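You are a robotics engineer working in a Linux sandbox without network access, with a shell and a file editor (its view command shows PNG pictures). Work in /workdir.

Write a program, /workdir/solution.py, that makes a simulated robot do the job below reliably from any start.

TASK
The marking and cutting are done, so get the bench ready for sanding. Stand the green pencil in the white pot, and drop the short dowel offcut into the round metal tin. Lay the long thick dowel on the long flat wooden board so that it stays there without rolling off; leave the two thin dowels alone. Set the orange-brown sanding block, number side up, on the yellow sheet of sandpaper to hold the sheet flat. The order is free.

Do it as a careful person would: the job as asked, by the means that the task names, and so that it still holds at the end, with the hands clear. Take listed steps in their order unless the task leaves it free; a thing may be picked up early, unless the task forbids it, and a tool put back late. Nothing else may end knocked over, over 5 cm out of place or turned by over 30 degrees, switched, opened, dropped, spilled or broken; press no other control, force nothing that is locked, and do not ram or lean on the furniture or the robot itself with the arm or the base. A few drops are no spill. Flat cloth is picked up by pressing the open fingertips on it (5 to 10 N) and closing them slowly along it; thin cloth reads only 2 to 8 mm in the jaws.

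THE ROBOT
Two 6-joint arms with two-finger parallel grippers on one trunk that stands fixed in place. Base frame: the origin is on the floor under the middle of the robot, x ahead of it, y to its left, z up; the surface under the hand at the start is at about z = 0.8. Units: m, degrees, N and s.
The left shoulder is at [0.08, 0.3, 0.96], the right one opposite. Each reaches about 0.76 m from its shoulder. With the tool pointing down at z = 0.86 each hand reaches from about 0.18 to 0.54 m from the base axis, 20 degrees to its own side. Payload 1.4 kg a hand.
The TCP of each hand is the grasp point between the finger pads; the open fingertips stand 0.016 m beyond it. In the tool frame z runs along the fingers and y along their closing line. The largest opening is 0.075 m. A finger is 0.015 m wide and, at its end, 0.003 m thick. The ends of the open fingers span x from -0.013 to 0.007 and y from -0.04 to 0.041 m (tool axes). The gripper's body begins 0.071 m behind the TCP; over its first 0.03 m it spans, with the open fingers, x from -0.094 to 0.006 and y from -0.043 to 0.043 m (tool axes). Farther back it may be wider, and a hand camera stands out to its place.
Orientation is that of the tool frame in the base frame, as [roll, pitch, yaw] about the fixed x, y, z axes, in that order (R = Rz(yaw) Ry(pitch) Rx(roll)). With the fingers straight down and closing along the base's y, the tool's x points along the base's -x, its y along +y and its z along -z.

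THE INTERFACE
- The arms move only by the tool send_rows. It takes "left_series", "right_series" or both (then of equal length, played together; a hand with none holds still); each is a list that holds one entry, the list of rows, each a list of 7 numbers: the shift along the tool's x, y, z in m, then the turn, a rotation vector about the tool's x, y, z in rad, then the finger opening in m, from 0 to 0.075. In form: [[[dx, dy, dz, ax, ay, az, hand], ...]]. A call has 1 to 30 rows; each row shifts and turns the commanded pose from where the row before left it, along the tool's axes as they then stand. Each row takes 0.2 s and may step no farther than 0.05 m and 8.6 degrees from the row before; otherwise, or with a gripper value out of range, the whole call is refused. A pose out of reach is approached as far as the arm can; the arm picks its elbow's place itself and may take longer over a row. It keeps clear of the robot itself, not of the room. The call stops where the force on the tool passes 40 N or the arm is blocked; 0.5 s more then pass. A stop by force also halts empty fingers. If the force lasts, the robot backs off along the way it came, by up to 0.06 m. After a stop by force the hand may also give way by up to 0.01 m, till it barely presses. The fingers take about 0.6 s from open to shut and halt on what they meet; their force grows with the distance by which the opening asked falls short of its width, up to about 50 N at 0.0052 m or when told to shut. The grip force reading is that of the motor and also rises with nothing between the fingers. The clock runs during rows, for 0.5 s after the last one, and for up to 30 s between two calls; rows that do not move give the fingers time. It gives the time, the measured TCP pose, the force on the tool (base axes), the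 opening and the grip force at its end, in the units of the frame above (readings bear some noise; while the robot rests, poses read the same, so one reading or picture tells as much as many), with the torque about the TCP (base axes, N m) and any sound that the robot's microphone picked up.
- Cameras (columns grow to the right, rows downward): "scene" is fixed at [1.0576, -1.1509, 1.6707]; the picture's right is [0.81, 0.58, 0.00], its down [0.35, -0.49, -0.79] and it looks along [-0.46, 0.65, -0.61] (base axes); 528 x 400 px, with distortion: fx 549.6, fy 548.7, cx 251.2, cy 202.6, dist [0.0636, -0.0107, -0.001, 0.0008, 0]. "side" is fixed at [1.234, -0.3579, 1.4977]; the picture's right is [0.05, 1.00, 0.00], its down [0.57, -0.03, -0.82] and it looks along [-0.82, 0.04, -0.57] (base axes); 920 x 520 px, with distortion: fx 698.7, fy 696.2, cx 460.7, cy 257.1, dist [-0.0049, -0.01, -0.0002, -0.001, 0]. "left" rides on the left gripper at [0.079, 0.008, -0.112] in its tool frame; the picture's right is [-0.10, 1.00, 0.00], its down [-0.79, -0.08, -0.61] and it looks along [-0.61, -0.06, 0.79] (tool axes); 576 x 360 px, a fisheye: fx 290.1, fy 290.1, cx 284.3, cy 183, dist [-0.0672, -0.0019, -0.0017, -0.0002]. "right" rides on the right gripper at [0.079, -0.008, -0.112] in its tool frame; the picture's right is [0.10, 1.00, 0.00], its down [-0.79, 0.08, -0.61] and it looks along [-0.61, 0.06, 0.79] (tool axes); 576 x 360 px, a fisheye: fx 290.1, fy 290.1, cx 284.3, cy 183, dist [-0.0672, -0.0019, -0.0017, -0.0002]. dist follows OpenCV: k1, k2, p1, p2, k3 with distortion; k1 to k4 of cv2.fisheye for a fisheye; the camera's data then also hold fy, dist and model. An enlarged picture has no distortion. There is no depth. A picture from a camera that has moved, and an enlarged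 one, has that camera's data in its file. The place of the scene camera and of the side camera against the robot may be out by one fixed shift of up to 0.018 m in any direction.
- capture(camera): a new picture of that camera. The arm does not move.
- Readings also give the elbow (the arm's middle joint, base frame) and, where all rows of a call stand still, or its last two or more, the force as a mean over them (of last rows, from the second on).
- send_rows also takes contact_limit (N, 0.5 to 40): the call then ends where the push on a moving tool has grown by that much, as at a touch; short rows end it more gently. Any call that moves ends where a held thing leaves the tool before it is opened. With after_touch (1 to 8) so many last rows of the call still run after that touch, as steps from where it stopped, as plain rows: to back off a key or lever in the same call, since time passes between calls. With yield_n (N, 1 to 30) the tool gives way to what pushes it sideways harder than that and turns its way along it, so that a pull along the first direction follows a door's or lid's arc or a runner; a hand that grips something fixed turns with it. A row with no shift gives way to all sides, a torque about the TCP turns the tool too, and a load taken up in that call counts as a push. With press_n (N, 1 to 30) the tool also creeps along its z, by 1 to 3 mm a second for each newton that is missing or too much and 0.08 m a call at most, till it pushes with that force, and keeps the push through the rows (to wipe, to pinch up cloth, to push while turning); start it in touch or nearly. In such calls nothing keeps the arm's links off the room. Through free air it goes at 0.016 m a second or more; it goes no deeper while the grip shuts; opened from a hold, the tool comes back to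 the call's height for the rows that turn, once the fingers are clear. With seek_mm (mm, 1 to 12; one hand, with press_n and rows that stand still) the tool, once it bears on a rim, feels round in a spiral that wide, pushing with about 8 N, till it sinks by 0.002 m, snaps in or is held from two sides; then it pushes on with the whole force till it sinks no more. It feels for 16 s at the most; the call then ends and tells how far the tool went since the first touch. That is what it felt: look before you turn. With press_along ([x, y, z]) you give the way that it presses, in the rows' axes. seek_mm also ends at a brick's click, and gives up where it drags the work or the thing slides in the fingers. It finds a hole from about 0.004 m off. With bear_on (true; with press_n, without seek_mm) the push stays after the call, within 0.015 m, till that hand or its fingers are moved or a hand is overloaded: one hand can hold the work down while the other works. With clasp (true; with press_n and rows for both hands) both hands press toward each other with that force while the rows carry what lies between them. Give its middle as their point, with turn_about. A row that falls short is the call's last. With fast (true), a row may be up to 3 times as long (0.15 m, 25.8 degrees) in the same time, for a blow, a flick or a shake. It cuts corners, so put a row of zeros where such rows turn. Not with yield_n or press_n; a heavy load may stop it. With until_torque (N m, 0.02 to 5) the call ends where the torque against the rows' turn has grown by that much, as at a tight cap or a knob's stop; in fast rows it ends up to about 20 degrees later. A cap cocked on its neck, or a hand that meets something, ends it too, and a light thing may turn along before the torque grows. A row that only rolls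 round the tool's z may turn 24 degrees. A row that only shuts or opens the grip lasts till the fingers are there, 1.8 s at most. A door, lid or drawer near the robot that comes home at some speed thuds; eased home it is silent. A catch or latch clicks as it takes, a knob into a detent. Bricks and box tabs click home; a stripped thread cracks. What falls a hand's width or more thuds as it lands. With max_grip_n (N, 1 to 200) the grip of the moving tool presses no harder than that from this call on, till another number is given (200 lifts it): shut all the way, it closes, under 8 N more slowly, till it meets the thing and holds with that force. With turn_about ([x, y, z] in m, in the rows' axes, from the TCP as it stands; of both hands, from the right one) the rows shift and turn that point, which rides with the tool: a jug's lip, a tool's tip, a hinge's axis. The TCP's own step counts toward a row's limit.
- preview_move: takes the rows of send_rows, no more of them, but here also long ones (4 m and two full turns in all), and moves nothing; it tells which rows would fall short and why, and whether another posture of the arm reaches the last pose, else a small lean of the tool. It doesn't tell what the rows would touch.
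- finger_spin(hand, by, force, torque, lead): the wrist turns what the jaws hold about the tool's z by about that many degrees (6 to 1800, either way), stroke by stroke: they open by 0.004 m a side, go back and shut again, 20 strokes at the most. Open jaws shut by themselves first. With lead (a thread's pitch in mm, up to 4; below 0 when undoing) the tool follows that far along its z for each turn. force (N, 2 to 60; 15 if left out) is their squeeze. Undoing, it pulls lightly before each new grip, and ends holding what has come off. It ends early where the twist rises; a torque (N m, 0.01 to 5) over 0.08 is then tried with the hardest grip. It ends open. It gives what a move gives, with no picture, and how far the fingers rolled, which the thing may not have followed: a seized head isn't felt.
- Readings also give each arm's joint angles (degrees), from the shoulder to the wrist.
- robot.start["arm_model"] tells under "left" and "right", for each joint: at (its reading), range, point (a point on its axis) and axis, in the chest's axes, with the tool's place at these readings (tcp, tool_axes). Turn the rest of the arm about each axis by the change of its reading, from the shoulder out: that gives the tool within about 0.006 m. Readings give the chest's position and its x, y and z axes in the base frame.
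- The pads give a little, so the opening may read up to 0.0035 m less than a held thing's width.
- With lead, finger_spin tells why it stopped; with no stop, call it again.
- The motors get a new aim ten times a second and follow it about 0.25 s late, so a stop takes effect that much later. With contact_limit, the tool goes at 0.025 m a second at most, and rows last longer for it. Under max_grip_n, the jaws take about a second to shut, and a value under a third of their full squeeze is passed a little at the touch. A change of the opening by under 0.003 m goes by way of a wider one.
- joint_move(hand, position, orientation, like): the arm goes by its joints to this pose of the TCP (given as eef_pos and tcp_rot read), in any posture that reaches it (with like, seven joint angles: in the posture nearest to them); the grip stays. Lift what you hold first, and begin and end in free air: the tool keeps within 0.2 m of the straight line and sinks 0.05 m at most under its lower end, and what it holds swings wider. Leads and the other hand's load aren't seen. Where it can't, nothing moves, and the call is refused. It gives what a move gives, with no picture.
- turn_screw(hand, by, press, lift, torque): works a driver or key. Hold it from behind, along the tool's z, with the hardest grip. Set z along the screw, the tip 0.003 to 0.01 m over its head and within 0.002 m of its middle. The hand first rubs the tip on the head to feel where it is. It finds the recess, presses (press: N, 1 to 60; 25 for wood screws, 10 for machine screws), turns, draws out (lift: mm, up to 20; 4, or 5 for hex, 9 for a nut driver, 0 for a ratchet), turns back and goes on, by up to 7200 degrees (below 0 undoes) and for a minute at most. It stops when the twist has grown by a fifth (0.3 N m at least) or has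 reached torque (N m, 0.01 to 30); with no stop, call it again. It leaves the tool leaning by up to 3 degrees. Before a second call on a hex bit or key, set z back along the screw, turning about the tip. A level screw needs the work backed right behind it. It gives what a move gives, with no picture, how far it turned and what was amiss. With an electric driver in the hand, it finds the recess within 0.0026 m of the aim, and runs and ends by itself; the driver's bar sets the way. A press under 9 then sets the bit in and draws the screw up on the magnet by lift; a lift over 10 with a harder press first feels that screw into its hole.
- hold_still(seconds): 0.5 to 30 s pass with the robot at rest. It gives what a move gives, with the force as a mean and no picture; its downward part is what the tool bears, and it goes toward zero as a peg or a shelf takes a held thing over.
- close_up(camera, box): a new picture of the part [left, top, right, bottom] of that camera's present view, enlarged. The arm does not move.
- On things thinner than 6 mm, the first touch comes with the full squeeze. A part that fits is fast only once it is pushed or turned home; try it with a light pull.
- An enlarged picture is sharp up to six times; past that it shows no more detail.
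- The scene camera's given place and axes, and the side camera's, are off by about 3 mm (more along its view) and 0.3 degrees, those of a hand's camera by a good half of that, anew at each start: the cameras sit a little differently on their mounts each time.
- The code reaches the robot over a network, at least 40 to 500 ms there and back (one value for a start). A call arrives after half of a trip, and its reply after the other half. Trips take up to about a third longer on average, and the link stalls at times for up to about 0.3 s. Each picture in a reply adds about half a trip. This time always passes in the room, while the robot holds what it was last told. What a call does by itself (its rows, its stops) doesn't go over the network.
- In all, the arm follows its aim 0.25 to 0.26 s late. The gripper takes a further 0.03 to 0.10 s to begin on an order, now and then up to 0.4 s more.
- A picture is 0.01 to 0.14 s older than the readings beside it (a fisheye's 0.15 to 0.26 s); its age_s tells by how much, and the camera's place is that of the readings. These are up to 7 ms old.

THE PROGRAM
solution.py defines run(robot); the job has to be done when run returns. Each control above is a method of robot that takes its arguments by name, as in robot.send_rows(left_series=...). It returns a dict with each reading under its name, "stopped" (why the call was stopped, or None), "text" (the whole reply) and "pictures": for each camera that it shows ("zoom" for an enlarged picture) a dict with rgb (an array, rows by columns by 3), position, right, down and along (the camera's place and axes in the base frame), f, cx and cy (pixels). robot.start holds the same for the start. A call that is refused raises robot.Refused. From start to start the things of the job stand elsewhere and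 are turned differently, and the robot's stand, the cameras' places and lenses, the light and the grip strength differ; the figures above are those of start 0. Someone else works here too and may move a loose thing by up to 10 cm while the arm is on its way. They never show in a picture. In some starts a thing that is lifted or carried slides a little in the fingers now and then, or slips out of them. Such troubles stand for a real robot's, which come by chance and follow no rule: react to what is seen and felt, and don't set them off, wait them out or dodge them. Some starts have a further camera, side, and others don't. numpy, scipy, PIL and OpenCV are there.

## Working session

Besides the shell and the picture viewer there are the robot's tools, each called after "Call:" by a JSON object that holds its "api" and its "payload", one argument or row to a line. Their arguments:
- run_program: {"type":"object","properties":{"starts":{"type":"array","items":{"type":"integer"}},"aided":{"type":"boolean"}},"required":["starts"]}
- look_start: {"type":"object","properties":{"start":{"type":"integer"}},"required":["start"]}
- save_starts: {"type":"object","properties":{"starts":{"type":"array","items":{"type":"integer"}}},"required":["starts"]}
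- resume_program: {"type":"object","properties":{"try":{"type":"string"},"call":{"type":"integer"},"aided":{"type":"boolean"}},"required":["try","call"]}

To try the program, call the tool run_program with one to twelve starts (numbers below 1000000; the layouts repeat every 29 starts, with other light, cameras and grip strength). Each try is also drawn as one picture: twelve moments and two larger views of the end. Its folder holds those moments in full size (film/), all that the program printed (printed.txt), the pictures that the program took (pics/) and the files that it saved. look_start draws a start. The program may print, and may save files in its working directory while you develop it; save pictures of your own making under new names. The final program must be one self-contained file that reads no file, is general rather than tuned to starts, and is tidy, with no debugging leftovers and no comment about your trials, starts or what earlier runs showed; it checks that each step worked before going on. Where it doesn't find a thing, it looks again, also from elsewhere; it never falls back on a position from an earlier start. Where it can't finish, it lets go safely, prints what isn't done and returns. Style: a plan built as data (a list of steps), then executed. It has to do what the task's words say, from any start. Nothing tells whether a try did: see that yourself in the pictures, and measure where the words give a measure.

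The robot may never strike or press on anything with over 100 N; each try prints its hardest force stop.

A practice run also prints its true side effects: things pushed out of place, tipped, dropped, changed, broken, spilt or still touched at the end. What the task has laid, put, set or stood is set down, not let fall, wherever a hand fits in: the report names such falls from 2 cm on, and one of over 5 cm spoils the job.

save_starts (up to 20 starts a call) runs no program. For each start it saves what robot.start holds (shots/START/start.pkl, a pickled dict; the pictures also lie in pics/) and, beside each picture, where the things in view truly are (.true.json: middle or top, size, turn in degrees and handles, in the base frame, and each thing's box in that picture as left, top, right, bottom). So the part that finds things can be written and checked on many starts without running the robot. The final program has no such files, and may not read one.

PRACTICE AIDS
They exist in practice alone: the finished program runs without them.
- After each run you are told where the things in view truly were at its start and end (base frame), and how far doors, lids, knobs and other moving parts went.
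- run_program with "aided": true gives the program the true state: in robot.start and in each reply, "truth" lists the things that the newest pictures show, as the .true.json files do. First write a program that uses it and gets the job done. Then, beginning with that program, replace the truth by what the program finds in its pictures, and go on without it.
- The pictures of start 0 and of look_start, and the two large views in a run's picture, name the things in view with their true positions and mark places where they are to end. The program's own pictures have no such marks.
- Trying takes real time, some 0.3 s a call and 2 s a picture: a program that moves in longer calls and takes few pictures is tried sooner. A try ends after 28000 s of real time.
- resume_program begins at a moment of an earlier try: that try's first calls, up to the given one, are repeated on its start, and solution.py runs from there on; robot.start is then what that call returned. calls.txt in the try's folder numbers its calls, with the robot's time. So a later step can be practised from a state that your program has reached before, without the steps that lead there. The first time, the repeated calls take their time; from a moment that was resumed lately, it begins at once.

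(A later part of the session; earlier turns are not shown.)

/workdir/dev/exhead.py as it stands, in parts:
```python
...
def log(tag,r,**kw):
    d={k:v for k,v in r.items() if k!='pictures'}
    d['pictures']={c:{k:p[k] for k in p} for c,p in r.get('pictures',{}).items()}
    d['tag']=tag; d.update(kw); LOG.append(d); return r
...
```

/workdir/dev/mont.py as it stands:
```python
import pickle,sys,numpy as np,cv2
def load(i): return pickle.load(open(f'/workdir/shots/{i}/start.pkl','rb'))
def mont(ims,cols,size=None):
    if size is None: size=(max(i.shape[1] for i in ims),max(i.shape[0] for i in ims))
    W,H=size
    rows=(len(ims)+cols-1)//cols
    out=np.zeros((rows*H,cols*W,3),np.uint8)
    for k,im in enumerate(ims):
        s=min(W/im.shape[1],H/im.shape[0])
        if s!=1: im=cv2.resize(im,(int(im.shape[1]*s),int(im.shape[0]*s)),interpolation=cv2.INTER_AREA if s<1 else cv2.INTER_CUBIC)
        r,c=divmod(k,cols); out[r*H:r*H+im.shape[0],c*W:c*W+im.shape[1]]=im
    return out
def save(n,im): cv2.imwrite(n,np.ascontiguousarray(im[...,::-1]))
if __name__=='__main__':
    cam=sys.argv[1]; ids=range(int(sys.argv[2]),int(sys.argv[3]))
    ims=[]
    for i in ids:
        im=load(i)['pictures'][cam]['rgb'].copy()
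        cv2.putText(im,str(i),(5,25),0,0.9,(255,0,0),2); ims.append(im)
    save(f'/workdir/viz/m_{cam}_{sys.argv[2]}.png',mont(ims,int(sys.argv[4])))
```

```bash
cd /workdir; cat parts/30_vision.py parts/40_world.py
```

```text
# ---------------------------------------------------------------- the things and how they look

class Kind:
    """A thing's body, the part of it that shows a clear outline, and its colour class."""

    def __init__(self, corners, tone, yaws=(0.0,), shown=None, spacing=0.006):
        self.body = Solid(corners, spacing)
        self.shown = self.body if shown is None else Solid(shown, spacing)
        self.tone, self.yaws = tone, np.array(yaws, float)
        self.size = np.ptp(self.body.corners, axis=0)
        self.rest = BENCH_Z + self.size[2] / 2
        middle, half = self.shown.corners.mean(0), np.ptp(self.shown.corners, axis=0) / 2
        self.core = middle + np.random.default_rng(0).uniform(-0.6, 0.6, (12, 3)) * half
        self.inset = min(0.006, half[1])
        self.long = self.size[0] > 0.5


ANY_YAW = np.arange(0, 180, 5)
LENGTHWISE = np.arange(60, 120, 1.0)
KINDS = {
    "board": Kind(slab(0.66, 0.089, 0.038, 0.002), "pale", LENGTHWISE, spacing=0.012),
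    "dowel": Kind(rod(0.762, 0.016), "pale", LENGTHWISE, spacing=0.012),
    "thin dowel": Kind(rod(0.914, 0.008, 12), "pale", LENGTHWISE, spacing=0.02),
    "other thin dowel": Kind(rod(0.914, 0.008, 12), "pale", LENGTHWISE, spacing=0.02),
    "pot": Kind(can(0.1, 0.039), "white"),
    "tin": Kind(can(0.07, 0.05), "metal", shown=can(0.002, 0.05, 32) + UP * 0.034),
    "block": Kind(slab(0.12, 0.064, 0.032, 0.002), "cork", ANY_YAW),
    "sheet": Kind(slab(0.14, 0.115, 0.0005), "yellow", ANY_YAW),
    "pencil": Kind(rod(0.172, 0.004, 12), "green", ANY_YAW, shown=rod(0.133, 0.0038, 12)),
    "grey block": Kind(slab(0.12, 0.064, 0.032, 0.002), "white", ANY_YAW),
    "offcut": Kind(can(0.03, 0.0155), "pale"),
}
# Weights on (log R, log G, log B) under which a thing of each colour class stands out from the bench by about 1.
EDGE_WEIGHTS = {"pale": [(0, 0.5, 1.0)], "white": [(0, 0.5, 1.0), (-2, 0, 2)], "metal": [(-2.5, 0, 2.5), (0, 0.7, 0.7)],
                "cork": [(4, 0, -2.5), (2.5, -3, 0), (4, 0, -4)], "yellow": [(1, 2, -2.4)], "green": [(-2, 2, 0)]}


def ramp(value, low, high):
    return np.clip((value - low) / (high - low), 0, 1)


def tones_of(shade):
    """How much each pixel belongs to each colour class, from its log colour relative to the bench."""
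    light, green, blue = shade[..., 1], shade[..., 1] - shade[..., 0], shade[..., 2] - shade[..., 1]
    neutral = ramp(green + blue, 0.18, 0.32)
    yellow = ramp(-blue, 0.17, 0.25) * ramp(light, 0.0, 0.2) * ramp(-green, -0.25, -0.15)
    return {"pale": ramp(light + blue, 0.22, 0.45),
            "white": neutral * ramp(light, -0.3, 0.1),
            "metal": neutral * ramp(-light, -0.7, -0.2),
            "yellow": yellow,
            "cork": ramp(0.4 * np.maximum(light, 0) - green - blue, 0.11, 0.2) * (1 - yellow),
            "green": ramp(green - 0.85 * np.maximum(blue, 0), 0.1, 0.25)}


def sample(image, pixels):
    """Interpolated values of an image at pixel places of any shape."""
    flat = pixels.reshape(-1, 2).astype(np.float32)
    count = len(flat)
    flat = np.vstack([flat, np.zeros((1000 - count % 1000, 2), np.float32)])
    values = cv2.remap(image, flat.reshape(-1, 1000, 2), None, cv2.INTER_LINEAR, borderMode=cv2.BORDER_REPLICATE)
    return values.reshape(len(flat), -1)[:count].reshape(pixels.shape[:-1] + image.shape[2:])


class View:
    """One picture, with its lens and the pose (x right, y down, z along) that it was taken from."""

    def __init__(self, camera, picture):
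        self.camera = camera
        self.rgb = np.asarray(picture["rgb"])
        self.focal = np.array([picture["f"], picture.get("fy", picture["f"])])
        self.centre = np.array([picture["cx"], picture["cy"]])
        self.dist = np.array(picture.get("dist", np.zeros(5)), float)
        self.fisheye = picture.get("model") == "fisheye"
        axes = np.array([picture["right"], picture["down"], picture["along"]]).T
        self.told = self.pose = Pose(picture["position"], Rotation.from_matrix(axes).as_matrix())
        self.shade = np.log(cv2.GaussianBlur(self.rgb.astype(np.float32), (0, 0), 0.6) + 8)
        self.tones, self.robot_parts, self.masks = {}, [], {}

    def project(self, points):
        """Pixel places of points, and whether each is inside the picture."""
        local = self.pose.into(points)
        across, depth, d = local[..., :2], local[..., 2:], self.dist
        if self.fisheye:
            radius = np.linalg.norm(across, axis=-1, keepdims=True) + 1e-9
            angle = np.arctan2(radius, depth)
            seen, s = angle < 1.07, np.minimum(angle, 1.4) ** 2
            plane = across / radius * angle * (1 + s * (d[0] + s * (d[1] + s * (d[2] + s * d[3]))))
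        else:
            plane = across / np.maximum(depth, 0.01)
            s = (plane ** 2).sum(-1, keepdims=True)
            seen = (depth > 0.01) & (s < 1.5)
            plane = plane * (1 + s * (d[0] + s * (d[1] + s * d[4])) + 2 * plane @ d[[3, 2], None]) + s * d[[3, 2]]
        pixels = plane * self.focal + self.centre
        inside = (pixels > 2) & (pixels < np.array(self.rgb.shape[1::-1]) - 3)
        return pixels, seen[..., 0] & inside.all(-1)

    def pixel_slopes(self, points):
        """d pixel / d point, as (n, 2, 3)."""
        pixels = self.project(points + 1e-5 * np.eye(4, 3)[:, None])[0]
        return np.moveaxis(pixels[:3] - pixels[3], 0, -1) / 1e-5

    def hidden(self, points, placed, margin=0.002, depth=1.0):
        """Whether the line of sight to each point meets one of the placed solids before that relative depth."""
        hidden = np.zeros(len(points), bool)
        for solid, pose in placed:
            hidden |= solid.crossing(pose.into(self.pose.p), pose.into(points), margin) < depth
        return hidden

    def covered(self, key, placed):
        """A mask of the pixels in which the placed solids appear; it is kept under the key."""
        if key not in self.masks:
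            height, width = self.rgb.shape[:2]
            step = max(3, width // 200)
            grid = np.stack(np.meshgrid(np.arange(0, width, step), np.arange(0, height, step)), -1) + (step - 1) / 2
            lens = np.array([[self.focal[0], 0, self.centre[0]], [0, self.focal[1], self.centre[1]], [0, 0, 1]])
            undistort = cv2.fisheye.undistortPoints if self.fisheye else cv2.undistortPoints
            plane = undistort(grid.reshape(-1, 1, 2), lens, self.dist)[:, 0]
            rays = self.pose.out(unit(np.c_[plane, np.ones(len(plane))]))
            mask = self.hidden(rays, placed, 0.002, 3.0).reshape(grid.shape[:2])
            self.masks[key] = mask.repeat(step, 0).repeat(step, 1)[:height, :width]
        return self.masks[key]

    def bench_shade(self):
        """The bench's own log colour: the middle value of the brown pixels on the work area."""
        grid = np.stack(np.meshgrid(np.arange(0.35, 0.8, 0.01), np.arange(-0.7, 0.3, 0.01), BENCH_Z), -1)
        pixels, seen = self.project(grid.reshape(-1, 3))
        shades = sample(self.shade, pixels[seen])
        return np.median(shades[shades[:, 0] - shades[:, 2] > 0.25], axis=0)


def silhouette(solid, pose, eye, skip_near_end=False):
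    """The edge pieces on a solid's outline: their middles, their spans and the outward directions."""
    to_eye = pose.into(eye) - solid.middles
    left_seen = (solid.left * to_eye).sum(1) > 0
    on_outline = left_seen != ((solid.right * to_eye).sum(1) > 0)
    if skip_near_end:  # end grain is as dark as the bench
        on_outline &= abs(np.where(left_seen, solid.left[:, 0], solid.right[:, 0])) < 0.5
    outward = unit(np.cross(solid.spans[on_outline], to_eye[on_outline]))
    outward *= np.sign((outward * (solid.left + solid.right)[on_outline]).sum(1))[:, None]
    return pose.out(solid.middles[on_outline]), solid.spans[on_outline] @ pose.R.T, outward @ pose.R.T


class Outline:
    """The pieces of a thing's outline that a view should show, in pixels."""

    def __init__(self, view, kind, pose, in_front=(), alike=()):
        points, spans, outward = silhouette(kind.shown, pose, view.pose.p, kind.long)
        pixels, seen = view.project(points)
        seen[seen] = ~(view.hidden(points[seen], in_front) | view.hidden(points[seen], alike, depth=np.inf))
        lengths = np.linalg.norm(spans, axis=1)
        self.share = lengths[seen].sum() / max(lengths.sum(), 1e-9)
        self.view, self.tone = view, kind.tone
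        self.points, self.pixels = points[seen], pixels[seen]
        self.slopes = view.pixel_slopes(self.points)
        along = np.einsum("nij,nj->ni", self.slopes, spans[seen])
        self.normals = unit(along[:, ::-1] * [1, -1])
        self.normals *= np.sign(np.einsum("ni,nij,nj->n", self.normals, self.slopes, outward[seen]))[:, None]
        self.weights = np.minimum(np.linalg.norm(along, axis=1) / 10, 1)

    def motion(self, origin):
        """d pixel / d nudge of the pieces about an origin, as (n, 2, 6)."""
        return np.concatenate([self.slopes, np.cross((self.points - origin)[:, None], self.slopes)], -1)

    def edges(self, reach):
        """For each piece, the offset in pixels of the likeliest edge near it, and how clear that edge is."""
        steps = np.arange(-reach - 1.5, reach + 1.6, 0.5)
        profile = sample(self.view.shade, self.pixels[:, None] + steps[:, None] * self.normals[:, None])
        drop = ((profile[:, :-4] - profile[:, 4:]) @ np.array(EDGE_WEIGHTS[self.tone]).T).max(-1)
        before, here, after, steps = drop[:, :-2], drop[:, 1:-1], drop[:, 2:], steps[3:-3]
        strength = np.where((here >= before) & (here >= after), here, 0)
        pick = np.arange(len(drop)), (np.minimum(strength, 0.6) * np.exp(-(steps / reach) ** 2)).argmax(1)
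        bend = np.minimum(before - 2 * here + after, -1e-6)[pick]
        offsets = steps[pick[1]] + np.clip(0.25 * (before - after)[pick] / bend, -0.5, 0.5)
        return offsets, ramp(strength[pick], 0.1, 0.25)

    def support(self):
        """The part of the outline that has an edge right under it."""
        offsets, clear = self.edges(3)
        return (self.weights * clear * ramp(-abs(offsets), -2.0, -1.2)).sum() / (self.weights.sum() + 1e-9)


def match_scores(view, kind, tone_map, pose, shifts, count=200):
    """How well the thing's colour fills its outline and ends there, for shifted copies of a pose; NaN is hidden."""
    points, spans, outward = silhouette(kind.shown, pose, view.pose.p, kind.long)
    lengths = np.linalg.norm(spans, axis=1)
    pick = np.searchsorted(np.cumsum(lengths), (np.arange(count) + 0.5) / count * lengths.sum())
    probes = np.vstack([points[pick] - kind.inset * outward[pick], points[pick] + 0.007 * outward[pick],
                        pose.out(kind.core)])
    pixels, seen = view.project(probes + shifts[:, None])
    inside, outside, core = np.split(np.where(seen, sample(tone_map, pixels), np.nan), [count, 2 * count], axis=1)
    filled = (np.nansum(core, 1) + 0.5) / (np.isfinite(core).sum(1) + 1)
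    return np.nansum(1.3 * inside - 0.3 - np.nan_to_num(outside, nan=0.4), 1) / count * np.sqrt(filled)


def search(view, kind, tone_map, low, high, height):
    """The best-matching level poses with their middles in a region, as (score, pose), best first."""
    step = max(0.006, kind.size[0] / 70)
    xs, ys = (np.arange(a, b, step) for a, b in zip(low, high))
    places = np.stack(np.meshgrid(xs, ys, height), -1).reshape(-1, 3)
    pixels, seen = view.project(places + kind.core.mean(0))
    spread = max(1, int(0.02 * view.focal[0] / np.linalg.norm(places.mean(0) - view.pose.p)))
    likely = cv2.dilate(np.nan_to_num(tone_map), np.ones((spread, spread)))
    places = places[seen & (sample(likely, pixels) > 0.6)]
    if not len(places):
        return []
    middle = places.mean(0)
    scores = np.array([match_scores(view, kind, tone_map, flat_pose(*middle, yaw), places - middle, 32)
                       for yaw in kind.yaws])
    yaws, scores, found = kind.yaws[scores.argmax(0)], scores.max(0), []
    for _ in range(4):
        k = scores.argmax()
        if scores[k] < 0.1:
            break
        found.append(polish(view, kind, tone_map, flat_pose(*places[k], yaws[k])))
        scores[np.linalg.norm(places - places[k], axis=1) < 0.03] = 0
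    return sorted(found, key=lambda entry: -entry[0])


def polish(view, kind, tone_map, pose):
    """The best match close to a pose, as (score, pose)."""
    yaw_step = np.radians(np.ptp(kind.yaws[:2]))
    for step in (0.004, 0.002, 0.001):
        grid = np.stack(np.meshgrid(np.arange(-3, 4) * max(1, kind.size[0] / 0.2), np.arange(-3, 4), 0), -1)
        shifts = step * grid.reshape(-1, 3) @ pose.R.T
        turned = [pose.nudged(np.r_[0, 0, 0, UP * k * yaw_step * step / 0.008]) for k in (0, -1, 1)]
        scores = np.array([match_scores(view, kind, tone_map, option, shifts) for option in turned])
        k, j = np.unravel_index((scores - 0.02 * np.linalg.norm(shifts, axis=1)).argmax(), scores.shape)
        pose = turned[k].shifted(shifts[j])
    return scores[k, j], pose


# ---------------------------------------------------------------- what is believed about the bench and the robot

WORK_AREA = (np.array([0.2, -0.85]), np.array([0.92, 0.5]))
FRESH = np.array([0.02, 0.02, 1e-4, 1e-4, 1e-4, 0.1])


class World:
    """One Gaussian estimate of the cameras' errors, the arms' calibration and the things' places."""

    def __init__(self):
        self.mean, self.cov, self.slots = np.zeros(0), np.zeros((0, 0)), {}
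        self.anchors, self.bench_shades, self.joints, self.widths = {}, {}, {}, {}
        for key in ("picture", *KINDS):
            self.define(key, FRESH)
        self.define("shift", [0.01] * 3)
        for camera in ("scene", "side"):
            self.define(camera, [0.003] * 3 + [0.004] * 3)
        for hand in HANDS:
            self.define((hand, "joints"), np.radians([0.8, 0.8, 0.8, 4, 3, 4]))
            self.define((hand, "base"), [0.014] * 3 + [0.004, 0.008, 0.002])
            self.define((hand, "mount"), [0.001] * 3 + [0.002] * 3)

    def define(self, key, sigma, axes=None):
        """Start a group of unknowns anew, with these standard deviations (along axes, for a nudge)."""
        if key not in self.slots:
            self.slots[key] = slice(len(self.mean), len(self.mean) + len(sigma))
            self.mean, self.cov = np.pad(self.mean, (0, len(sigma))), np.pad(self.cov, (0, len(sigma)))
        slot = self.slots[key]
        spread = np.diag(sigma) if axes is None else np.kron(np.eye(2), axes) * sigma
        self.mean[slot], self.cov[slot], self.cov[:, slot] = 0, 0, 0
        self.cov[slot, slot] = spread @ spread.T

    def loosen(self, key, sigma):
        self.cov[self.slots[key], self.slots[key]] += np.diag(np.square(sigma))

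    def value(self, key):
        return self.mean[self.slots[key]]

    # things

    def put(self, name, pose, sigma=FRESH, axes=None):
        self.anchors[name] = pose
        self.define(name, sigma, axes)

    def forget(self, name):
        self.anchors.pop(name, None)

    def knows(self, name):
        return name in self.anchors

    def pose(self, name):
        return self.anchors[name].nudged(self.value(name))

    def bodies(self, without=()):
        return [(KINDS[name].body, self.pose(name)) for name in self.anchors if name not in (*without, "sheet")]

    # arms

    def base(self, hand):
        return Pose(SHOULDER[hand]).nudged(self.value((hand, "base")))

    def links(self, hand, joints):
        return [self.base(hand) @ link for link in link_poses(joints + self.value((hand, "joints")))]

    def tool(self, hand, joints=None):
        """Where the tool truly is at these joint readings (by default the latest)."""
        return self.links(hand, self.joints[hand] if joints is None else joints)[5] @ TOOL_AT_ZERO

    def reach(self, hand, tool):
        """The joint readings at which the tool truly is at this pose."""
        return joints_for(self.base(hand).inverse() @ tool) - self.value((hand, "joints"))

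    def arm_parts(self, hand, joints=None, width=None):
        """The arm as placed solids: fingers, palm, camera, links."""
        links = self.links(hand, self.joints[hand] if joints is None else joints)
        tool, half = links[5] @ TOOL_AT_ZERO, (self.widths[hand] if width is None else width) / 2
        return ([(solid, tool @ Pose((0, side * half, 0))) for side, solid in FINGERS]
                + [(solid, tool) for solid in PALM + CAMERA_PARTS] + [(solid, links[k]) for k, solid in ARM_LINKS])

    # pictures

    def place_view(self, view):
        """Set the view's pose and what it sees of the robot; returns d pose / d unknowns."""
        slopes, hand = np.zeros((6, len(self.mean))), view.camera
        slopes[:, self.slots["picture"]] = np.eye(6)
        if hand in HANDS:
            joints = self.joints[hand]
            mount = (Pose(SHOULDER[hand]) @ link_poses(joints)[5] @ TOOL_AT_ZERO).inverse() @ view.told
            tool = self.tool(hand)
            pose = tool @ mount.nudged(self.value((hand, "mount")))
            for k, link in enumerate(self.links(hand, joints)):
                axis = link.R @ JOINT_AXES[k]
                slopes[:, self.slots[hand, "joints"].start + k] = np.r_[
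                    np.cross(axis, pose.p - link.out(JOINT_POINTS[k])), axis]
            slopes[:, self.slots[hand, "base"]] = np.block([[np.eye(3), np.cross(pose.p - SHOULDER[hand], np.eye(3))],
                                                            [np.zeros((3, 3)), np.eye(3)]])
            slopes[:, self.slots[hand, "mount"]] = np.kron(np.eye(2), tool.R)
        else:
            pose = view.told.nudged(self.value(view.camera)).shifted(self.value("shift"))
            slopes[:, self.slots[view.camera]] = np.eye(6)
            slopes[:3, self.slots["shift"]] = np.eye(3)
        view.pose = pose.nudged(self.value("picture"))
        view.robot_parts = [(solid, Pose()) for solid in TRUNK]
        for other in HANDS:
            view.robot_parts += self.arm_parts(other)[:len(FINGERS) + len(PALM) if other == hand else None]
        return slopes

    def outline(self, view, name):
        others = [n for n in self.anchors if n not in (name, "sheet")]
        alike = [n for n in others if KINDS[n].tone == KINDS[name].tone and {n, name} != {"dowel", "board"}]
        placed = {n: (KINDS[n].body, self.pose(n)) for n in others}
        return Outline(view, KINDS[name], self.pose(name), view.robot_parts + list(placed.values()),
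                       [placed[n] for n in alike])

    def align(self, view):
        """Coarse step for a view whose pose is still vague: try many poses against the things' colours."""
        random, start = np.random.default_rng(0), self.mean.copy()
        for scale, tries in ((1.0, 3000), (0.4, 1000), (0.15, 1000)):
            slopes = self.place_view(view)
            outlines = [self.outline(view, name) for name in self.anchors]
            spread = slopes @ self.cov @ slopes.T
            nudges = random.multivariate_normal(np.zeros(6), spread * scale ** 2, tries)
            moves = [-np.einsum("pij,nj->npi", o.motion(view.pose.p)[::2], nudges) for o in outlines]
            if not any(move.size for move in moves):
                return
            blur = np.clip(np.concatenate(moves, 1).std() / 3, 1.5, 6)
            total = nudges + slopes @ (self.mean - start)
            scores = -0.15 * (total @ np.linalg.inv(spread) * total).sum(1)
            for outline, move in zip(outlines, moves):
                tone_map = cv2.GaussianBlur(view.tones[outline.tone], (0, 0), blur)
                pixels, step = outline.pixels[::2] + move, blur * outline.normals[::2]
                scores += (sample(tone_map, pixels - step) - sample(tone_map, pixels + step)) @ outline.weights[::2]
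            gain = self.cov @ slopes.T @ np.linalg.inv(spread)
            for name in self.anchors:
                gain[self.slots[name]] = 0
            self.mean = self.mean + gain @ nudges[np.argsort(-scores)[:3]].mean(0)

    def fit(self, view, names, prior, reaches):
        """Move the estimate till the named things' outlines lie on the picture's edges; returns its covariance."""
        prior_weight = np.linalg.inv(self.cov)
        weight = prior_weight
        for reach in reaches:
            view_slopes, rows, offsets, weights = self.place_view(view), [], [], []
            for name in names:
                outline = self.outline(view, name)
                across = outline.normals[:, None]
                row = -(across @ outline.motion(view.pose.p))[:, 0] @ view_slopes
                row[:, self.slots[name]] += (across @ outline.motion(self.pose(name).p))[:, 0]
                offset, clear = outline.edges(reach)
                rows.append(row)
                offsets.append(offset)
                weights.append(clear * outline.weights / (1 + outline.weights.sum() / 40))
            if not rows:
                break
            rows, offsets, weights = (np.concatenate(part) for part in (rows, offsets, weights))
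            step = np.zeros(len(self.mean))
            for _ in range(4):
                trust = weights / (1 + ((offsets - rows @ step) / (reach / 2.5)) ** 2) ** 2
                weight = prior_weight + rows.T @ (rows * trust[:, None])
                step = np.linalg.solve(weight, rows.T @ (trust * offsets) + prior_weight @ (prior - self.mean))
            self.mean = self.mean + step
        self.place_view(view)
        return np.linalg.inv(weight)

    def tone_map(self, view, name):
        """The thing's colour class in a view, NaN where the robot or another thing is."""
        covered = view.covered("robot", view.robot_parts)
        for other in self.anchors.keys() - {name, "sheet"}:
            covered = covered | view.covered(other, [(KINDS[other].body, self.pose(other))])
        return np.where(covered, np.nan, view.tones[KINDS[name].tone]).astype(np.float32)

    def rival(self, view, name):
        """A pose on the bench that explains the picture clearly better than the one believed, or None."""
        kind, tone_map, (low, high), to_beat = KINDS[name], self.tone_map(view, name), WORK_AREA, 0.25
        if self.knows(name):
            pose = self.pose(name)
            low, high = np.maximum(low, pose.p[:2] - 0.16), np.minimum(high, pose.p[:2] + 0.16)
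            to_beat = max(to_beat, match_scores(view, kind, tone_map, pose, np.zeros((1, 3)))[0] + 0.05)
        for score, pose in search(view, kind, tone_map, low, high, kind.rest):
            if score > to_beat and self.confirmed(view, name, pose):
                return pose
        return None

    def confirmed(self, view, name, pose):
        """Whether the thing's outline, fitted from this pose, finds edges along most of its length."""
        saved = self.mean.copy(), self.cov.copy(), dict(self.anchors)
        self.put(name, pose)
        self.fit(view, [name], self.mean.copy(), (4, 3, 2))
        outline = self.outline(view, name)
        good = outline.share > 0.3 and outline.support() > 0.6
        self.mean, self.cov, self.anchors = saved
        self.place_view(view)
        return good

    def observe(self, camera, picture, wanted=()):
        """Take in a picture: register it, follow the known things and seek the wanted ones. Returns the view."""
        view = View(camera, picture)
        self.define("picture", [7e-4] * 3 + [2e-3] * 3 if camera in HANDS else [2e-4] * 6)
        for name in self.anchors:
            self.loosen(name, [4e-4, 4e-4, 0, 0, 0, 2e-4 / KINDS[name].size[0]])
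        if camera in HANDS:
            self.loosen((camera, "base"), [5e-4] * 3 + [0] * 3)
            self.loosen((camera, "joints"), [7e-4] * 6)
        self.place_view(view)
        first = camera not in self.bench_shades
        if first:
            self.bench_shades[camera] = view.bench_shade()
        view.tones = tones_of(view.shade - self.bench_shades[camera])
        prior = self.mean.copy()
        if self.anchors:
            self.align(view)
            self.fit(view, list(self.anchors), prior, (8, 5, 3, 2))
        view.moved = []
        for name in wanted:
            pose = self.rival(view, name)
            if pose is not None:
                view.moved.append(name)
                view.masks.pop(name, None)
                self.put(name, pose)
                prior[self.slots[name]] = 0
        if view.moved:
            self.fit(view, list(self.anchors), prior, (5, 3))
        outlines = {name: self.outline(view, name) for name in self.anchors}
        view.share = {name: outline.share for name, outline in outlines.items()}
        view.support = {name: outline.support() for name, outline in outlines.items()}
        self.cov = self.fit(view, [name for name in outlines if view.support[name] > 0.4], prior, (3, 2))
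        return view
```

```bash
cd /workdir; cat dev/lib.py dev/t_find.py dev/exhead.py; cat solution.py | head -150
```

```text
import sys,pickle,json,glob,time
sys.path.insert(0,'/workdir/dev')
for _f in sorted(glob.glob('/workdir/parts/[1-6]*.py')): exec(compile(open(_f).read(),_f,'exec'))
from mont import load,mont,save
np.set_printoptions(precision=1,suppress=True,linewidth=220)
NAMES={'pencil':'pencil','pen pot':'pot','dowel end':'offcut','scrap tin':'tin','thick four-spot dowel':'dowel','backer board':'board','coarse sanding block':'block','sandpaper sheet':'sheet','thin dowel':'thin dowel','fine sanding block':'grey block'}
def truthposes(T,out=None):
    out={} if out is None else out
    for t in T:
        if t['name']=='backer board top': t=dict(name='backer board',centre=[*t['top'][:2],.819],yaw=t['yaw'])
        n=NAMES.get(t['name'])
        if not n: continue
        y=t.get('yaw')
        if y is None: c=np.array(t['own_corners']); y=heading(c[0]-c[3])
        if n=='thin dowel' and n in out and abs(out[n].p[0]-t['centre'][0])>.01: n='other thin dowel'
        out[n]=flat_pose(*t['centre'],y)
    return out
def starttruth(i):
    out={}
    for c in ['scene','side','left','right']:
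        try: truthposes(json.load(open(f'/workdir/shots/{i%29}/pics/000_{c}.true.json'))['things'],out)
        except FileNotFoundError: pass
    return out
def feed(w,r):
    for h in HANDS:
        T=Pose(np.array(r[h+'_eef_pos'])-SHOULDER[h],Rotation.from_euler('xyz',r[h+'_tcp_rot'],degrees=True).as_matrix())
        w.joints[h]=joints_for(T); w.widths[h]=r[h+'_width']
def show(w,v,S=1,robot=True,label=''):
    im=cv2.resize(v.rgb,None,fx=S,fy=S,interpolation=cv2.INTER_CUBIC)
    def dots(uv,col,r=10):
        for q in (uv+.5)*S-.5: cv2.circle(im,tuple((q*16).astype(int)),r,col,-1,cv2.LINE_AA,4)
    for n in w.anchors:
        o=w.outline(v,n); off,cl=o.edges(3); g=(cl>.5)&(abs(off)<1.6); dots(o.pixels[g],(0,255,255)); dots(o.pixels[~g],(255,0,0))
    if robot:
        for s,P in v.robot_parts:
            X,sp,_=silhouette(s,P,v.pose.p); X=(X[:,None]+np.linspace(-.5,.5,12)[:,None]*sp[:,None]).reshape(-1,3); uv,ok=v.project(X); dots(uv[ok],(255,0,255),5)
    cv2.putText(im,label,(5,22),0,.7,(255,255,0),2)
    return im
def errs(w,T):
    names=[n for n in T if w.knows(n) and 'thin' not in n]
    if not names: return 'nothing'
    d={n:w.pose(n).p-T[n].p for n in names}; m=np.median(list(d.values()),0); o=f'off {m[:2]*1e3} '
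    for n in T:
        if not w.knows(n): o+=f'[{n} MISSING] '
        elif n in d:
            e=np.linalg.norm(d[n]-m)*1e3; y=(heading(w.pose(n).R[:,0])-heading(T[n].R[:,0])+90)%180-90 if len(KINDS[n].yaws)>1 else 0
            o+=f'{n[:3]} {e:.0f}' +(f'/{y:.0f}' if abs(y)>2 else '')+('!!! ' if e>10 or abs(y)>5 else ' ')
    return o
from lib import *
cams=sys.argv[1].split(','); ims=[]
for i in eval(sys.argv[2]):
    s=load(i);w=World();feed(w,s);t=time.time();o=''
    for c in cams:
        v=w.observe(c,s['pictures'][c],[n for n in KINDS if not w.knows(n)])
        ims.append(show(w,v,label=f'{i} {c}'))
        o+=' '+''.join(str(min(9,int(v.support[n]*10))) if n in v.support else '-' for n in KINDS)
    print(i,f'{time.time()-t:.1f}s',o,errs(w,starttruth(i)),f"z {w.value('shift')[2]*1e3:.0f}",flush=True)
save('/workdir/viz/a.png',mont(ims[:12],3))
import numpy as np, pickle, time
from scipy.spatial.transform import Rotation as Ro
LOG=[]
def frame(yaw,tilt,roll=0):
    return Ro.from_euler('ZXY',[yaw,roll,-tilt],degrees=True).as_matrix()@np.diag([-1.,1,-1])
def pose(r,h): return np.array(r[h+'_eef_pos']),Ro.from_euler('xyz',r[h+'_tcp_rot'],degrees=True).as_matrix()
def rows(p0,R0,p1,R1,w,step=0.04,turn=8):
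    rv=Ro.from_matrix(R0.T@R1).as_rotvec()
    n=max(1,int(np.ceil(max(np.linalg.norm(p1-p0)/step,np.degrees(np.linalg.norm(rv))/turn))))
    out=[];R=R0
    for i in range(n):
        out.append([*map(float,R.T@(p1-p0)/n),*map(float,rv/n),w]); R=R@Ro.from_rotvec(rv/n).as_matrix()
    return out
def log(tag,r,**kw):
    d={k:v for k,v in r.items() if k!='pictures'}
    d['pictures']={c:{k:p[k] for k in p} for c,p in r.get('pictures',{}).items()}
    d['tag']=tag; d.update(kw); LOG.append(d); return r
class Arm:
    def __init__(s,robot,h): s.robot=robot;s.h=h;s.p,s.R=pose(robot.start,h);s.w=0.075
    def go(s,q,Q=None,w=None,step=0.04,still=2,**kw):
        q=np.array(q,float); Q=s.R if Q is None else Q
        if w is not None: s.w=w
        r=s.robot.send_rows(**{s.h+'_series':[rows(s.p,s.R,q,Q,s.w,step)+[[0,0,0,0,0,0,s.w]]*still]},**kw); s.p,s.R=q,Q
        s.r=log('move',r,cmd=(q,Q),hand=s.h)
        if r['stopped']: print('STOP',r['stopped'])
        return r
    def pic(s): return log('cap',s.robot.capture(camera=s.h),hand=s.h,read={k:v for k,v in s.r.items() if k!='pictures'})
def zoom(robot,c,X,half):
    p=robot.start['pictures'][c]; v=np.array([p['right'],p['down'],p['along']])@(np.array(X)-p['position'])
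    u=v[:2]/v[2]*p['f']+[p['cx'],p['cy']]; h=half/v[2]*p['f']; H,W=p['rgb'].shape[:2]
    try: return log('zoom',robot.close_up(camera=c,box=[int(max(0,u[0]-h)),int(max(0,u[1]-h)),int(min(W,u[0]+h)),int(min(H,u[1]+h))]),cam=c)
    except robot.Refused as e: print('refused',e)
import numpy as np, pickle, time
from scipy.spatial.transform import Rotation as Ro
LOG=[]
def frame(yaw,tilt,roll=0):
    return Ro.from_euler('ZXY',[yaw,roll,-tilt],degrees=True).as_matrix()@np.diag([-1.,1,-1])
def pose(r,h): return np.array(r[h+'_eef_pos']),Ro.from_euler('xyz',r[h+'_tcp_rot'],degrees=True).as_matrix()
def rows(p0,R0,p1,R1,w,step=0.04,turn=8):
    rv=Ro.from_matrix(R0.T@R1).as_rotvec()
    n=max(1,int(np.ceil(max(np.linalg.norm(p1-p0)/step,np.degrees(np.linalg.norm(rv))/turn))))
    out=[];R=R0
    for i in range(n):
        out.append([*map(float,R.T@(p1-p0)/n),*map(float,rv/n),w]); R=R@Ro.from_rotvec(rv/n).as_matrix()
    return out
def log(tag,r,**kw):
    d={k:v for k,v in r.items() if k!='pictures'}
    d['pictures']={c:{k:p[k] for k in p} for c,p in r.get('pictures',{}).items()}
    d['tag']=tag; d.update(kw); LOG.append(d); return r
class Arm:
    def __init__(s,robot,h): s.robot=robot;s.h=h;s.p,s.R=pose(robot.start,h);s.w=0.075
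    def go(s,q,Q=None,w=None,step=0.04,still=2,**kw):
        q=np.array(q,float); Q=s.R if Q is None else Q
        if w is not None: s.w=w
        r=s.robot.send_rows(**{s.h+'_series':[rows(s.p,s.R,q,Q,s.w,step)+[[0,0,0,0,0,0,s.w]]*still]},**kw); s.p,s.R=q,Q
        s.r=log('move',r,cmd=(q,Q),hand=s.h)
        if r['stopped']: print('STOP',r['stopped'])
        return r
    def pic(s): return log('cap',s.robot.capture(camera=s.h),hand=s.h,read={k:v for k,v in s.r.items() if k!='pictures'})
def zoom(robot,c,X,half):
    p=robot.start['pictures'][c]; v=np.array([p['right'],p['down'],p['along']])@(np.array(X)-p['position'])
    u=v[:2]/v[2]*p['f']+[p['cx'],p['cy']]; h=half/v[2]*p['f']; H,W=p['rgb'].shape[:2]
    try: return log('zoom',robot.close_up(camera=c,box=[int(max(0,u[0]-h)),int(max(0,u[1]-h)),int(min(W,u[0]+h)),int(min(H,u[1]+h))]),cam=c)
    except robot.Refused as e: print('refused',e)
def run(robot):
    log('start',robot.start); T={t['name']:t for t in robot.start['truth']}
    A=Arm(robot,'right');B=Arm(robot,'left')
    A.go(A.p+[0,0,0.1]);B.go(B.p+[0,0,0.12]);B.pic()
    P=[((0.40,-0.30,1.0),0,0),((0.50,-0.33,0.95),0,20),((0.50,-0.33,0.90),0,20),((0.50,-0.33,0.95),0,20),((0.53,-0.42,0.95),-15,35),((0.52,-0.18,0.90),10,35),((0.42,-0.33,0.95),90,0),((0.42,-0.33,0.89),90,0),((0.47,-0.33,0.89),90,-30),((0.47,-0.33,0.93),90,20),
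       ((0.42,-0.33,0.95),0,0),((0.42,-0.33,0.95),-90,0),((0.47,-0.33,0.90),-90,-20),((0.30,-0.33,0.92),-90,0),((0.42,-0.33,1.0),0,20),((0.48,-0.05,0.92),30,20),((0.35,-0.15,0.95),30,0),((0.35,-0.5,0.97),-20,0),((0.35,-0.33,0.95),0,0)]
    for q,y,tl in P:
        A.go(q,frame(y,tl));A.pic()
    A.go((0.30,-0.4,1.0),frame(0,0))
    for q,y,tl in [((0.42,0.15,0.98),-20,0),((0.5,0.1,0.92),-25,15),((0.5,0.1,0.90),-70,0),((0.48,0.1,0.90),30,0),((0.5,-0.08,0.92),-40,30),((0.42,0.15,0.98),-20,0),((0.35,0.3,1.05),0,0)]:
        B.go(q,frame(y,tl));B.pic()
    for c in('scene','side'): log('cap',robot.capture(camera=c),cam=c)
    if abs(T['pencil']['centre'][0]-0.47)<0.01 and abs(T['pencil']['centre'][1]+0.32)<0.01:
        for n in('pen pot','scrap tin','dowel end','pencil','coarse sanding block'):
            for c in('scene','side'): zoom(robot,c,T[n]['centre'],0.1)
        for y in(0,90,-90):
            A.go((0.45,-0.33,0.95),frame(y,0),w=0.075)
            for c in('scene','side'): zoom(robot,c,A.p+[0,0,0.06],0.13)
        A.go((0.45,-0.33,1.0),frame(0,0))
        A.go((0.55,-0.33,1.05),frame(0,85))
        for w in(0.075,0.06,0.03,0.008,0.0):
            A.go(A.p,w=w,still=4);A.pic()
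            if w in(0.075,0.0): 
                for c in('scene','side'): zoom(robot,c,A.p+[-0.05,0,0],0.12)
        B.go((0.45,0.3,1.1),frame(0,85))
        for w in(0.075,0.03,0.0):
            B.go(B.p,w=w,still=4);B.pic()
    pickle.dump(LOG,open('log.pkl','wb'))
```

```bash
cd /workdir; cat dev/mont.py; export OPENBLAS_NUM_THREADS=1; python3 - <<'E'
import pickle,json
L=pickle.load(open('runs/004_start4/log.pkl','rb'))
for i,d in enumerate(L):
    print(i,d['tag'],d.get('hand'),d.get('cam'),list(d['pictures']), 'truth' in d)
print(L[1]['text'])
print(L[3]['text'])
print(L[3].keys())
print(json.dumps(L[0]['truth'])[:3000])
E
```

```text
import pickle,sys,numpy as np,cv2
def load(i): return pickle.load(open(f'/workdir/shots/{i}/start.pkl','rb'))
def mont(ims,cols,size=None):
    if size is None: size=(max(i.shape[1] for i in ims),max(i.shape[0] for i in ims))
    W,H=size
    rows=(len(ims)+cols-1)//cols
    out=np.zeros((rows*H,cols*W,3),np.uint8)
    for k,im in enumerate(ims):
        s=min(W/im.shape[1],H/im.shape[0])
        if s!=1: im=cv2.resize(im,(int(im.shape[1]*s),int(im.shape[0]*s)),interpolation=cv2.INTER_AREA if s<1 else cv2.INTER_CUBIC)
        r,c=divmod(k,cols); out[r*H:r*H+im.shape[0],c*W:c*W+im.shape[1]]=im
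    return out
def save(n,im): cv2.imwrite(n,np.ascontiguousarray(im[...,::-1]))
if __name__=='__main__':
    cam=sys.argv[1]; ids=range(int(sys.argv[2]),int(sys.argv[3]))
    ims=[]
    for i in ids:
        im=load(i)['pictures'][cam]['rgb'].copy()
        cv2.putText(im,str(i),(5,25),0,0.9,(255,0,0),2); ims.append(im)
    save(f'/workdir/viz/m_{cam}_{sys.argv[2]}.png',mont(ims,int(sys.argv[4])))
0 start None None ['scene', 'right', 'left', 'side'] True
1 move right None [] True
2 move left None [] True
3 cap left None ['left'] True
4 move right None [] True
5 cap right None ['right'] True
6 move right None [] True
7 cap right None ['right'] True
8 move right None [] True
9 cap right None ['right'] True
10 move right None [] True
11 cap right None ['right'] True
12 move right None [] True
13 cap right None ['right'] True
14 move right None [] True
15 cap right None ['right'] True
16 move right None [] True
17 cap right None ['right'] True
18 move right None [] True
19 cap right None ['right'] True
20 move right None [] True
21 cap right None ['right'] True
22 move right None [] True
23 cap right None ['right'] True
24 move right None [] True
25 cap right None ['right'] True
26 move right None [] True
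27 cap right None ['right'] True
28 move right None [] True
29 cap right None ['right'] True
30 move right None [] True
31 cap right None ['right'] True
32 move right None [] True
33 cap right None ['right'] True
34 move right None [] True
35 cap right None ['right'] True
36 move right None [] True
37 cap right None ['right'] True
38 move right None [] True
39 cap right None ['right'] True
40 move right None [] True
41 cap right None ['right'] True
42 move right None [] True
43 move left None [] True
44 cap left None ['left'] True
45 move left None [] True
46 cap left None ['left'] True
47 move left None [] True
48 cap left None ['left'] True
49 move left None [] True
50 cap left None ['left'] True
51 move left None [] True
52 cap left None ['left'] True
53 move left None [] True
54 cap left None ['left'] True
55 move left None [] True
56 cap left None ['left'] True
57 cap None scene ['scene'] True
58 cap None side ['side'] True
59 zoom None scene ['zoom'] True
60 zoom None side ['zoom'] True
61 zoom None scene ['zoom'] True
62 zoom None side ['zoom'] True
63 zoom None scene ['zoom'] True
64 zoom None side ['zoom'] True
65 zoom None scene ['zoom'] True
66 zoom None side ['zoom'] True
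67 zoom None scene ['zoom'] True
68 zoom None side ['zoom'] True
69 move right None [] True
70 zoom None scene ['zoom'] True
71 zoom None side ['zoom'] True
72 move right None [] True
73 zoom None scene ['zoom'] True
74 zoom None side ['zoom'] True
75 move right None [] True
76 zoom None scene ['zoom'] True
77 zoom None side ['zoom'] True
78 move right None [] True
79 move right None [] True
80 move right None [] True
81 cap right None ['right'] True
82 zoom None scene ['zoom'] True
83 zoom None side ['zoom'] True
84 move right None [] True
85 cap right None ['right'] True
86 move right None [] True
87 cap right None ['right'] True
88 move right None [] True
89 cap right None ['right'] True
90 move right None [] True
91 cap right None ['right'] True
92 zoom None scene ['zoom'] True
93 zoom None side ['zoom'] True
94 move left None [] True
95 move left None [] True
96 cap left None ['left'] True
97 move left None [] True
98 cap left None ['left'] True
99 move left None [] True
100 cap left None ['left'] True
t: 1.7
left_eef_pos: [0.398, 0.2997, 0.8845]
left_tcp_rot: [179.5, 0.2, 179.5]
left_force: [-0.3, 0.2, 0.2]
left_mean force: [-0.18, -0.34, -0.2]
left_ft_torque: [0.0, -0.02, -0.01]
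left_width: 0.0749
left_grasp_force: 0.0
left_joint angles: [0.3, 26.8, 0.0, 93.2, 59.8, 90.5, -0.2]
left_elbow: [0.1991, 0.2988, 1.196]
right_eef_pos: [0.397, -0.2999, 0.979]
right_tcp_rot: [-179.5, -0.5, -179.4]
right_force: [0.9, -0.8, -0.6]
right_mean force: [0.76, -0.2, -0.89]
right_ft_torque: [0.0, 0.01, 0.06]
right_width: 0.0749
right_grasp_force: 0.1
right_joint angles: [0.3, 25.0, 0.0, 74.3, 81.2, 90.5, -0.3]
right_elbow: [0.1919, -0.2992, 1.1988]
right joints allow a turn about the tool's z of: [120.0, -120.0]
chest position: [0.0001, 0.0, 0.96]
chest axes: [[1.0, 0.0, 0.0], [0.0, 1.0, 0.0], [0.0, 0.0, 1.0]]
taken
dict_keys(['stopped', 'text', 'taken', 'truth', 'pictures', 'tag', 'hand', 'read'])
[{"name": "pencil", "centre": [0.466, -0.316, 0.804], "size": [0.172, 0.008, 0.008], "yaw": -90.0, "tilt": 0, "foot_top_z": [0.8, 0.808]}, {"name": "pen pot", "centre": [0.539, -0.66, 0.85], "size": [0.08, 0.078, 0.1], "yaw": 46.0, "tilt": 0, "foot_top_z": [0.8, 0.9]}, {"name": "dowel end", "centre": [0.525, -0.365, 0.815], "size": [0.031, 0.031, 0.03], "yaw": 159.0, "tilt": 0, "foot_top_z": [0.8, 0.83]}, {"name": "scrap tin", "centre": [0.603, -0.263, 0.835], "size": [0.1, 0.1, 0.07], "yaw": -56.0, "tilt": 0, "foot_top_z": [0.8, 0.87]}, {"name": "thick four-spot dowel", "centre": [0.4, -0.33, 0.816], "size": [0.762, 0.032, 0.032], "yaw": 90.0, "tilt": 0, "foot_top_z": [0.8, 0.832]}, {"name": "backer board top", "top": [0.281, -0.332, 0.838], "size": [0.66, 0.088], "yaw": 93.0}, {"name": "coarse sanding block", "centre": [0.473, 0.158, 0.816], "size": [0.12, 0.064, 0.032], "yaw": 4.0, "tilt": 0, "foot_top_z": [0.8, 0.832]}, {"name": "sandpaper sheet", "centre": [0.52, -0.11, 0.8], "corners": [[0.441, -0.065, 0.8], [0.461, -0.179, 0.8], [0.599, -0.154, 0.8], [0.579, -0.041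, 0.8]], "top_z": 0.801, "own_corners": [[0.599, -0.154, 0.8], [0.579, -0.041, 0.8], [0.441, -0.065, 0.8], [0.461, -0.179, 0.8]], "lies_open": 1.0}, {"name": "tape measure", "centre": [0.29, 0.32, 0.833], "size": [0.072, 0.032, 0.067], "yaw": 110.0, "tilt": 1, "foot_top_z": [0.8, 0.867]}, {"name": "backer board", "centre": [0.281, -0.332, 0.819], "size": [0.66, 0.089, 0.038], "yaw": 93.0, "tilt": 0, "foot_top_z": [0.8, 0.838]}, {"name": "sander switch", "centre": [0.401, 0.507, 0.887], "handles": [[0.408, 0.503, 0.887]], "moves": "slides", "axis": [0.42, 0.91, 0.0], "now": 0.0, "shut_open": [0.0, 0.016]}, {"name": "palm sander", "centre": [0.365, 0.524, 0.867], "size": [0.135, 0.14, 0.128], "yaw": 164.0, "tilt": 90, "foot_top_z": [0.8, 0.935]}, {"name": "fine sanding block", "centre": [0.65, 0.33, 0.816], "size": [0.12, 0.064, 0.032], "yaw": 82.0, "tilt": 0, "foot_top_z": [0.8, 0.832]}, {"name": "battery pack", "centre": [0.289, 0.568, 0.885], "size": [0.108, 0.072, 0.046], "yaw": 162.0, "tilt": 90, "foot_top_z": [0.831, 0.939]}, {"name": "thin dowel", "centre": [0.697, -0.24, 0.808], "size": [0.914, 0.016, 0.016], "yaw": 90.0, "tilt": 0, "foot_top_z": [0.8, 0.816]}, {"name": "thin dowel", "centre": [0.736, -0.27, 0.808], "size": [0.914, 0.016, 0.016], "yaw": 90.0, "tilt": 0, "foot_top_z": [0.8, 0.816]}]
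```

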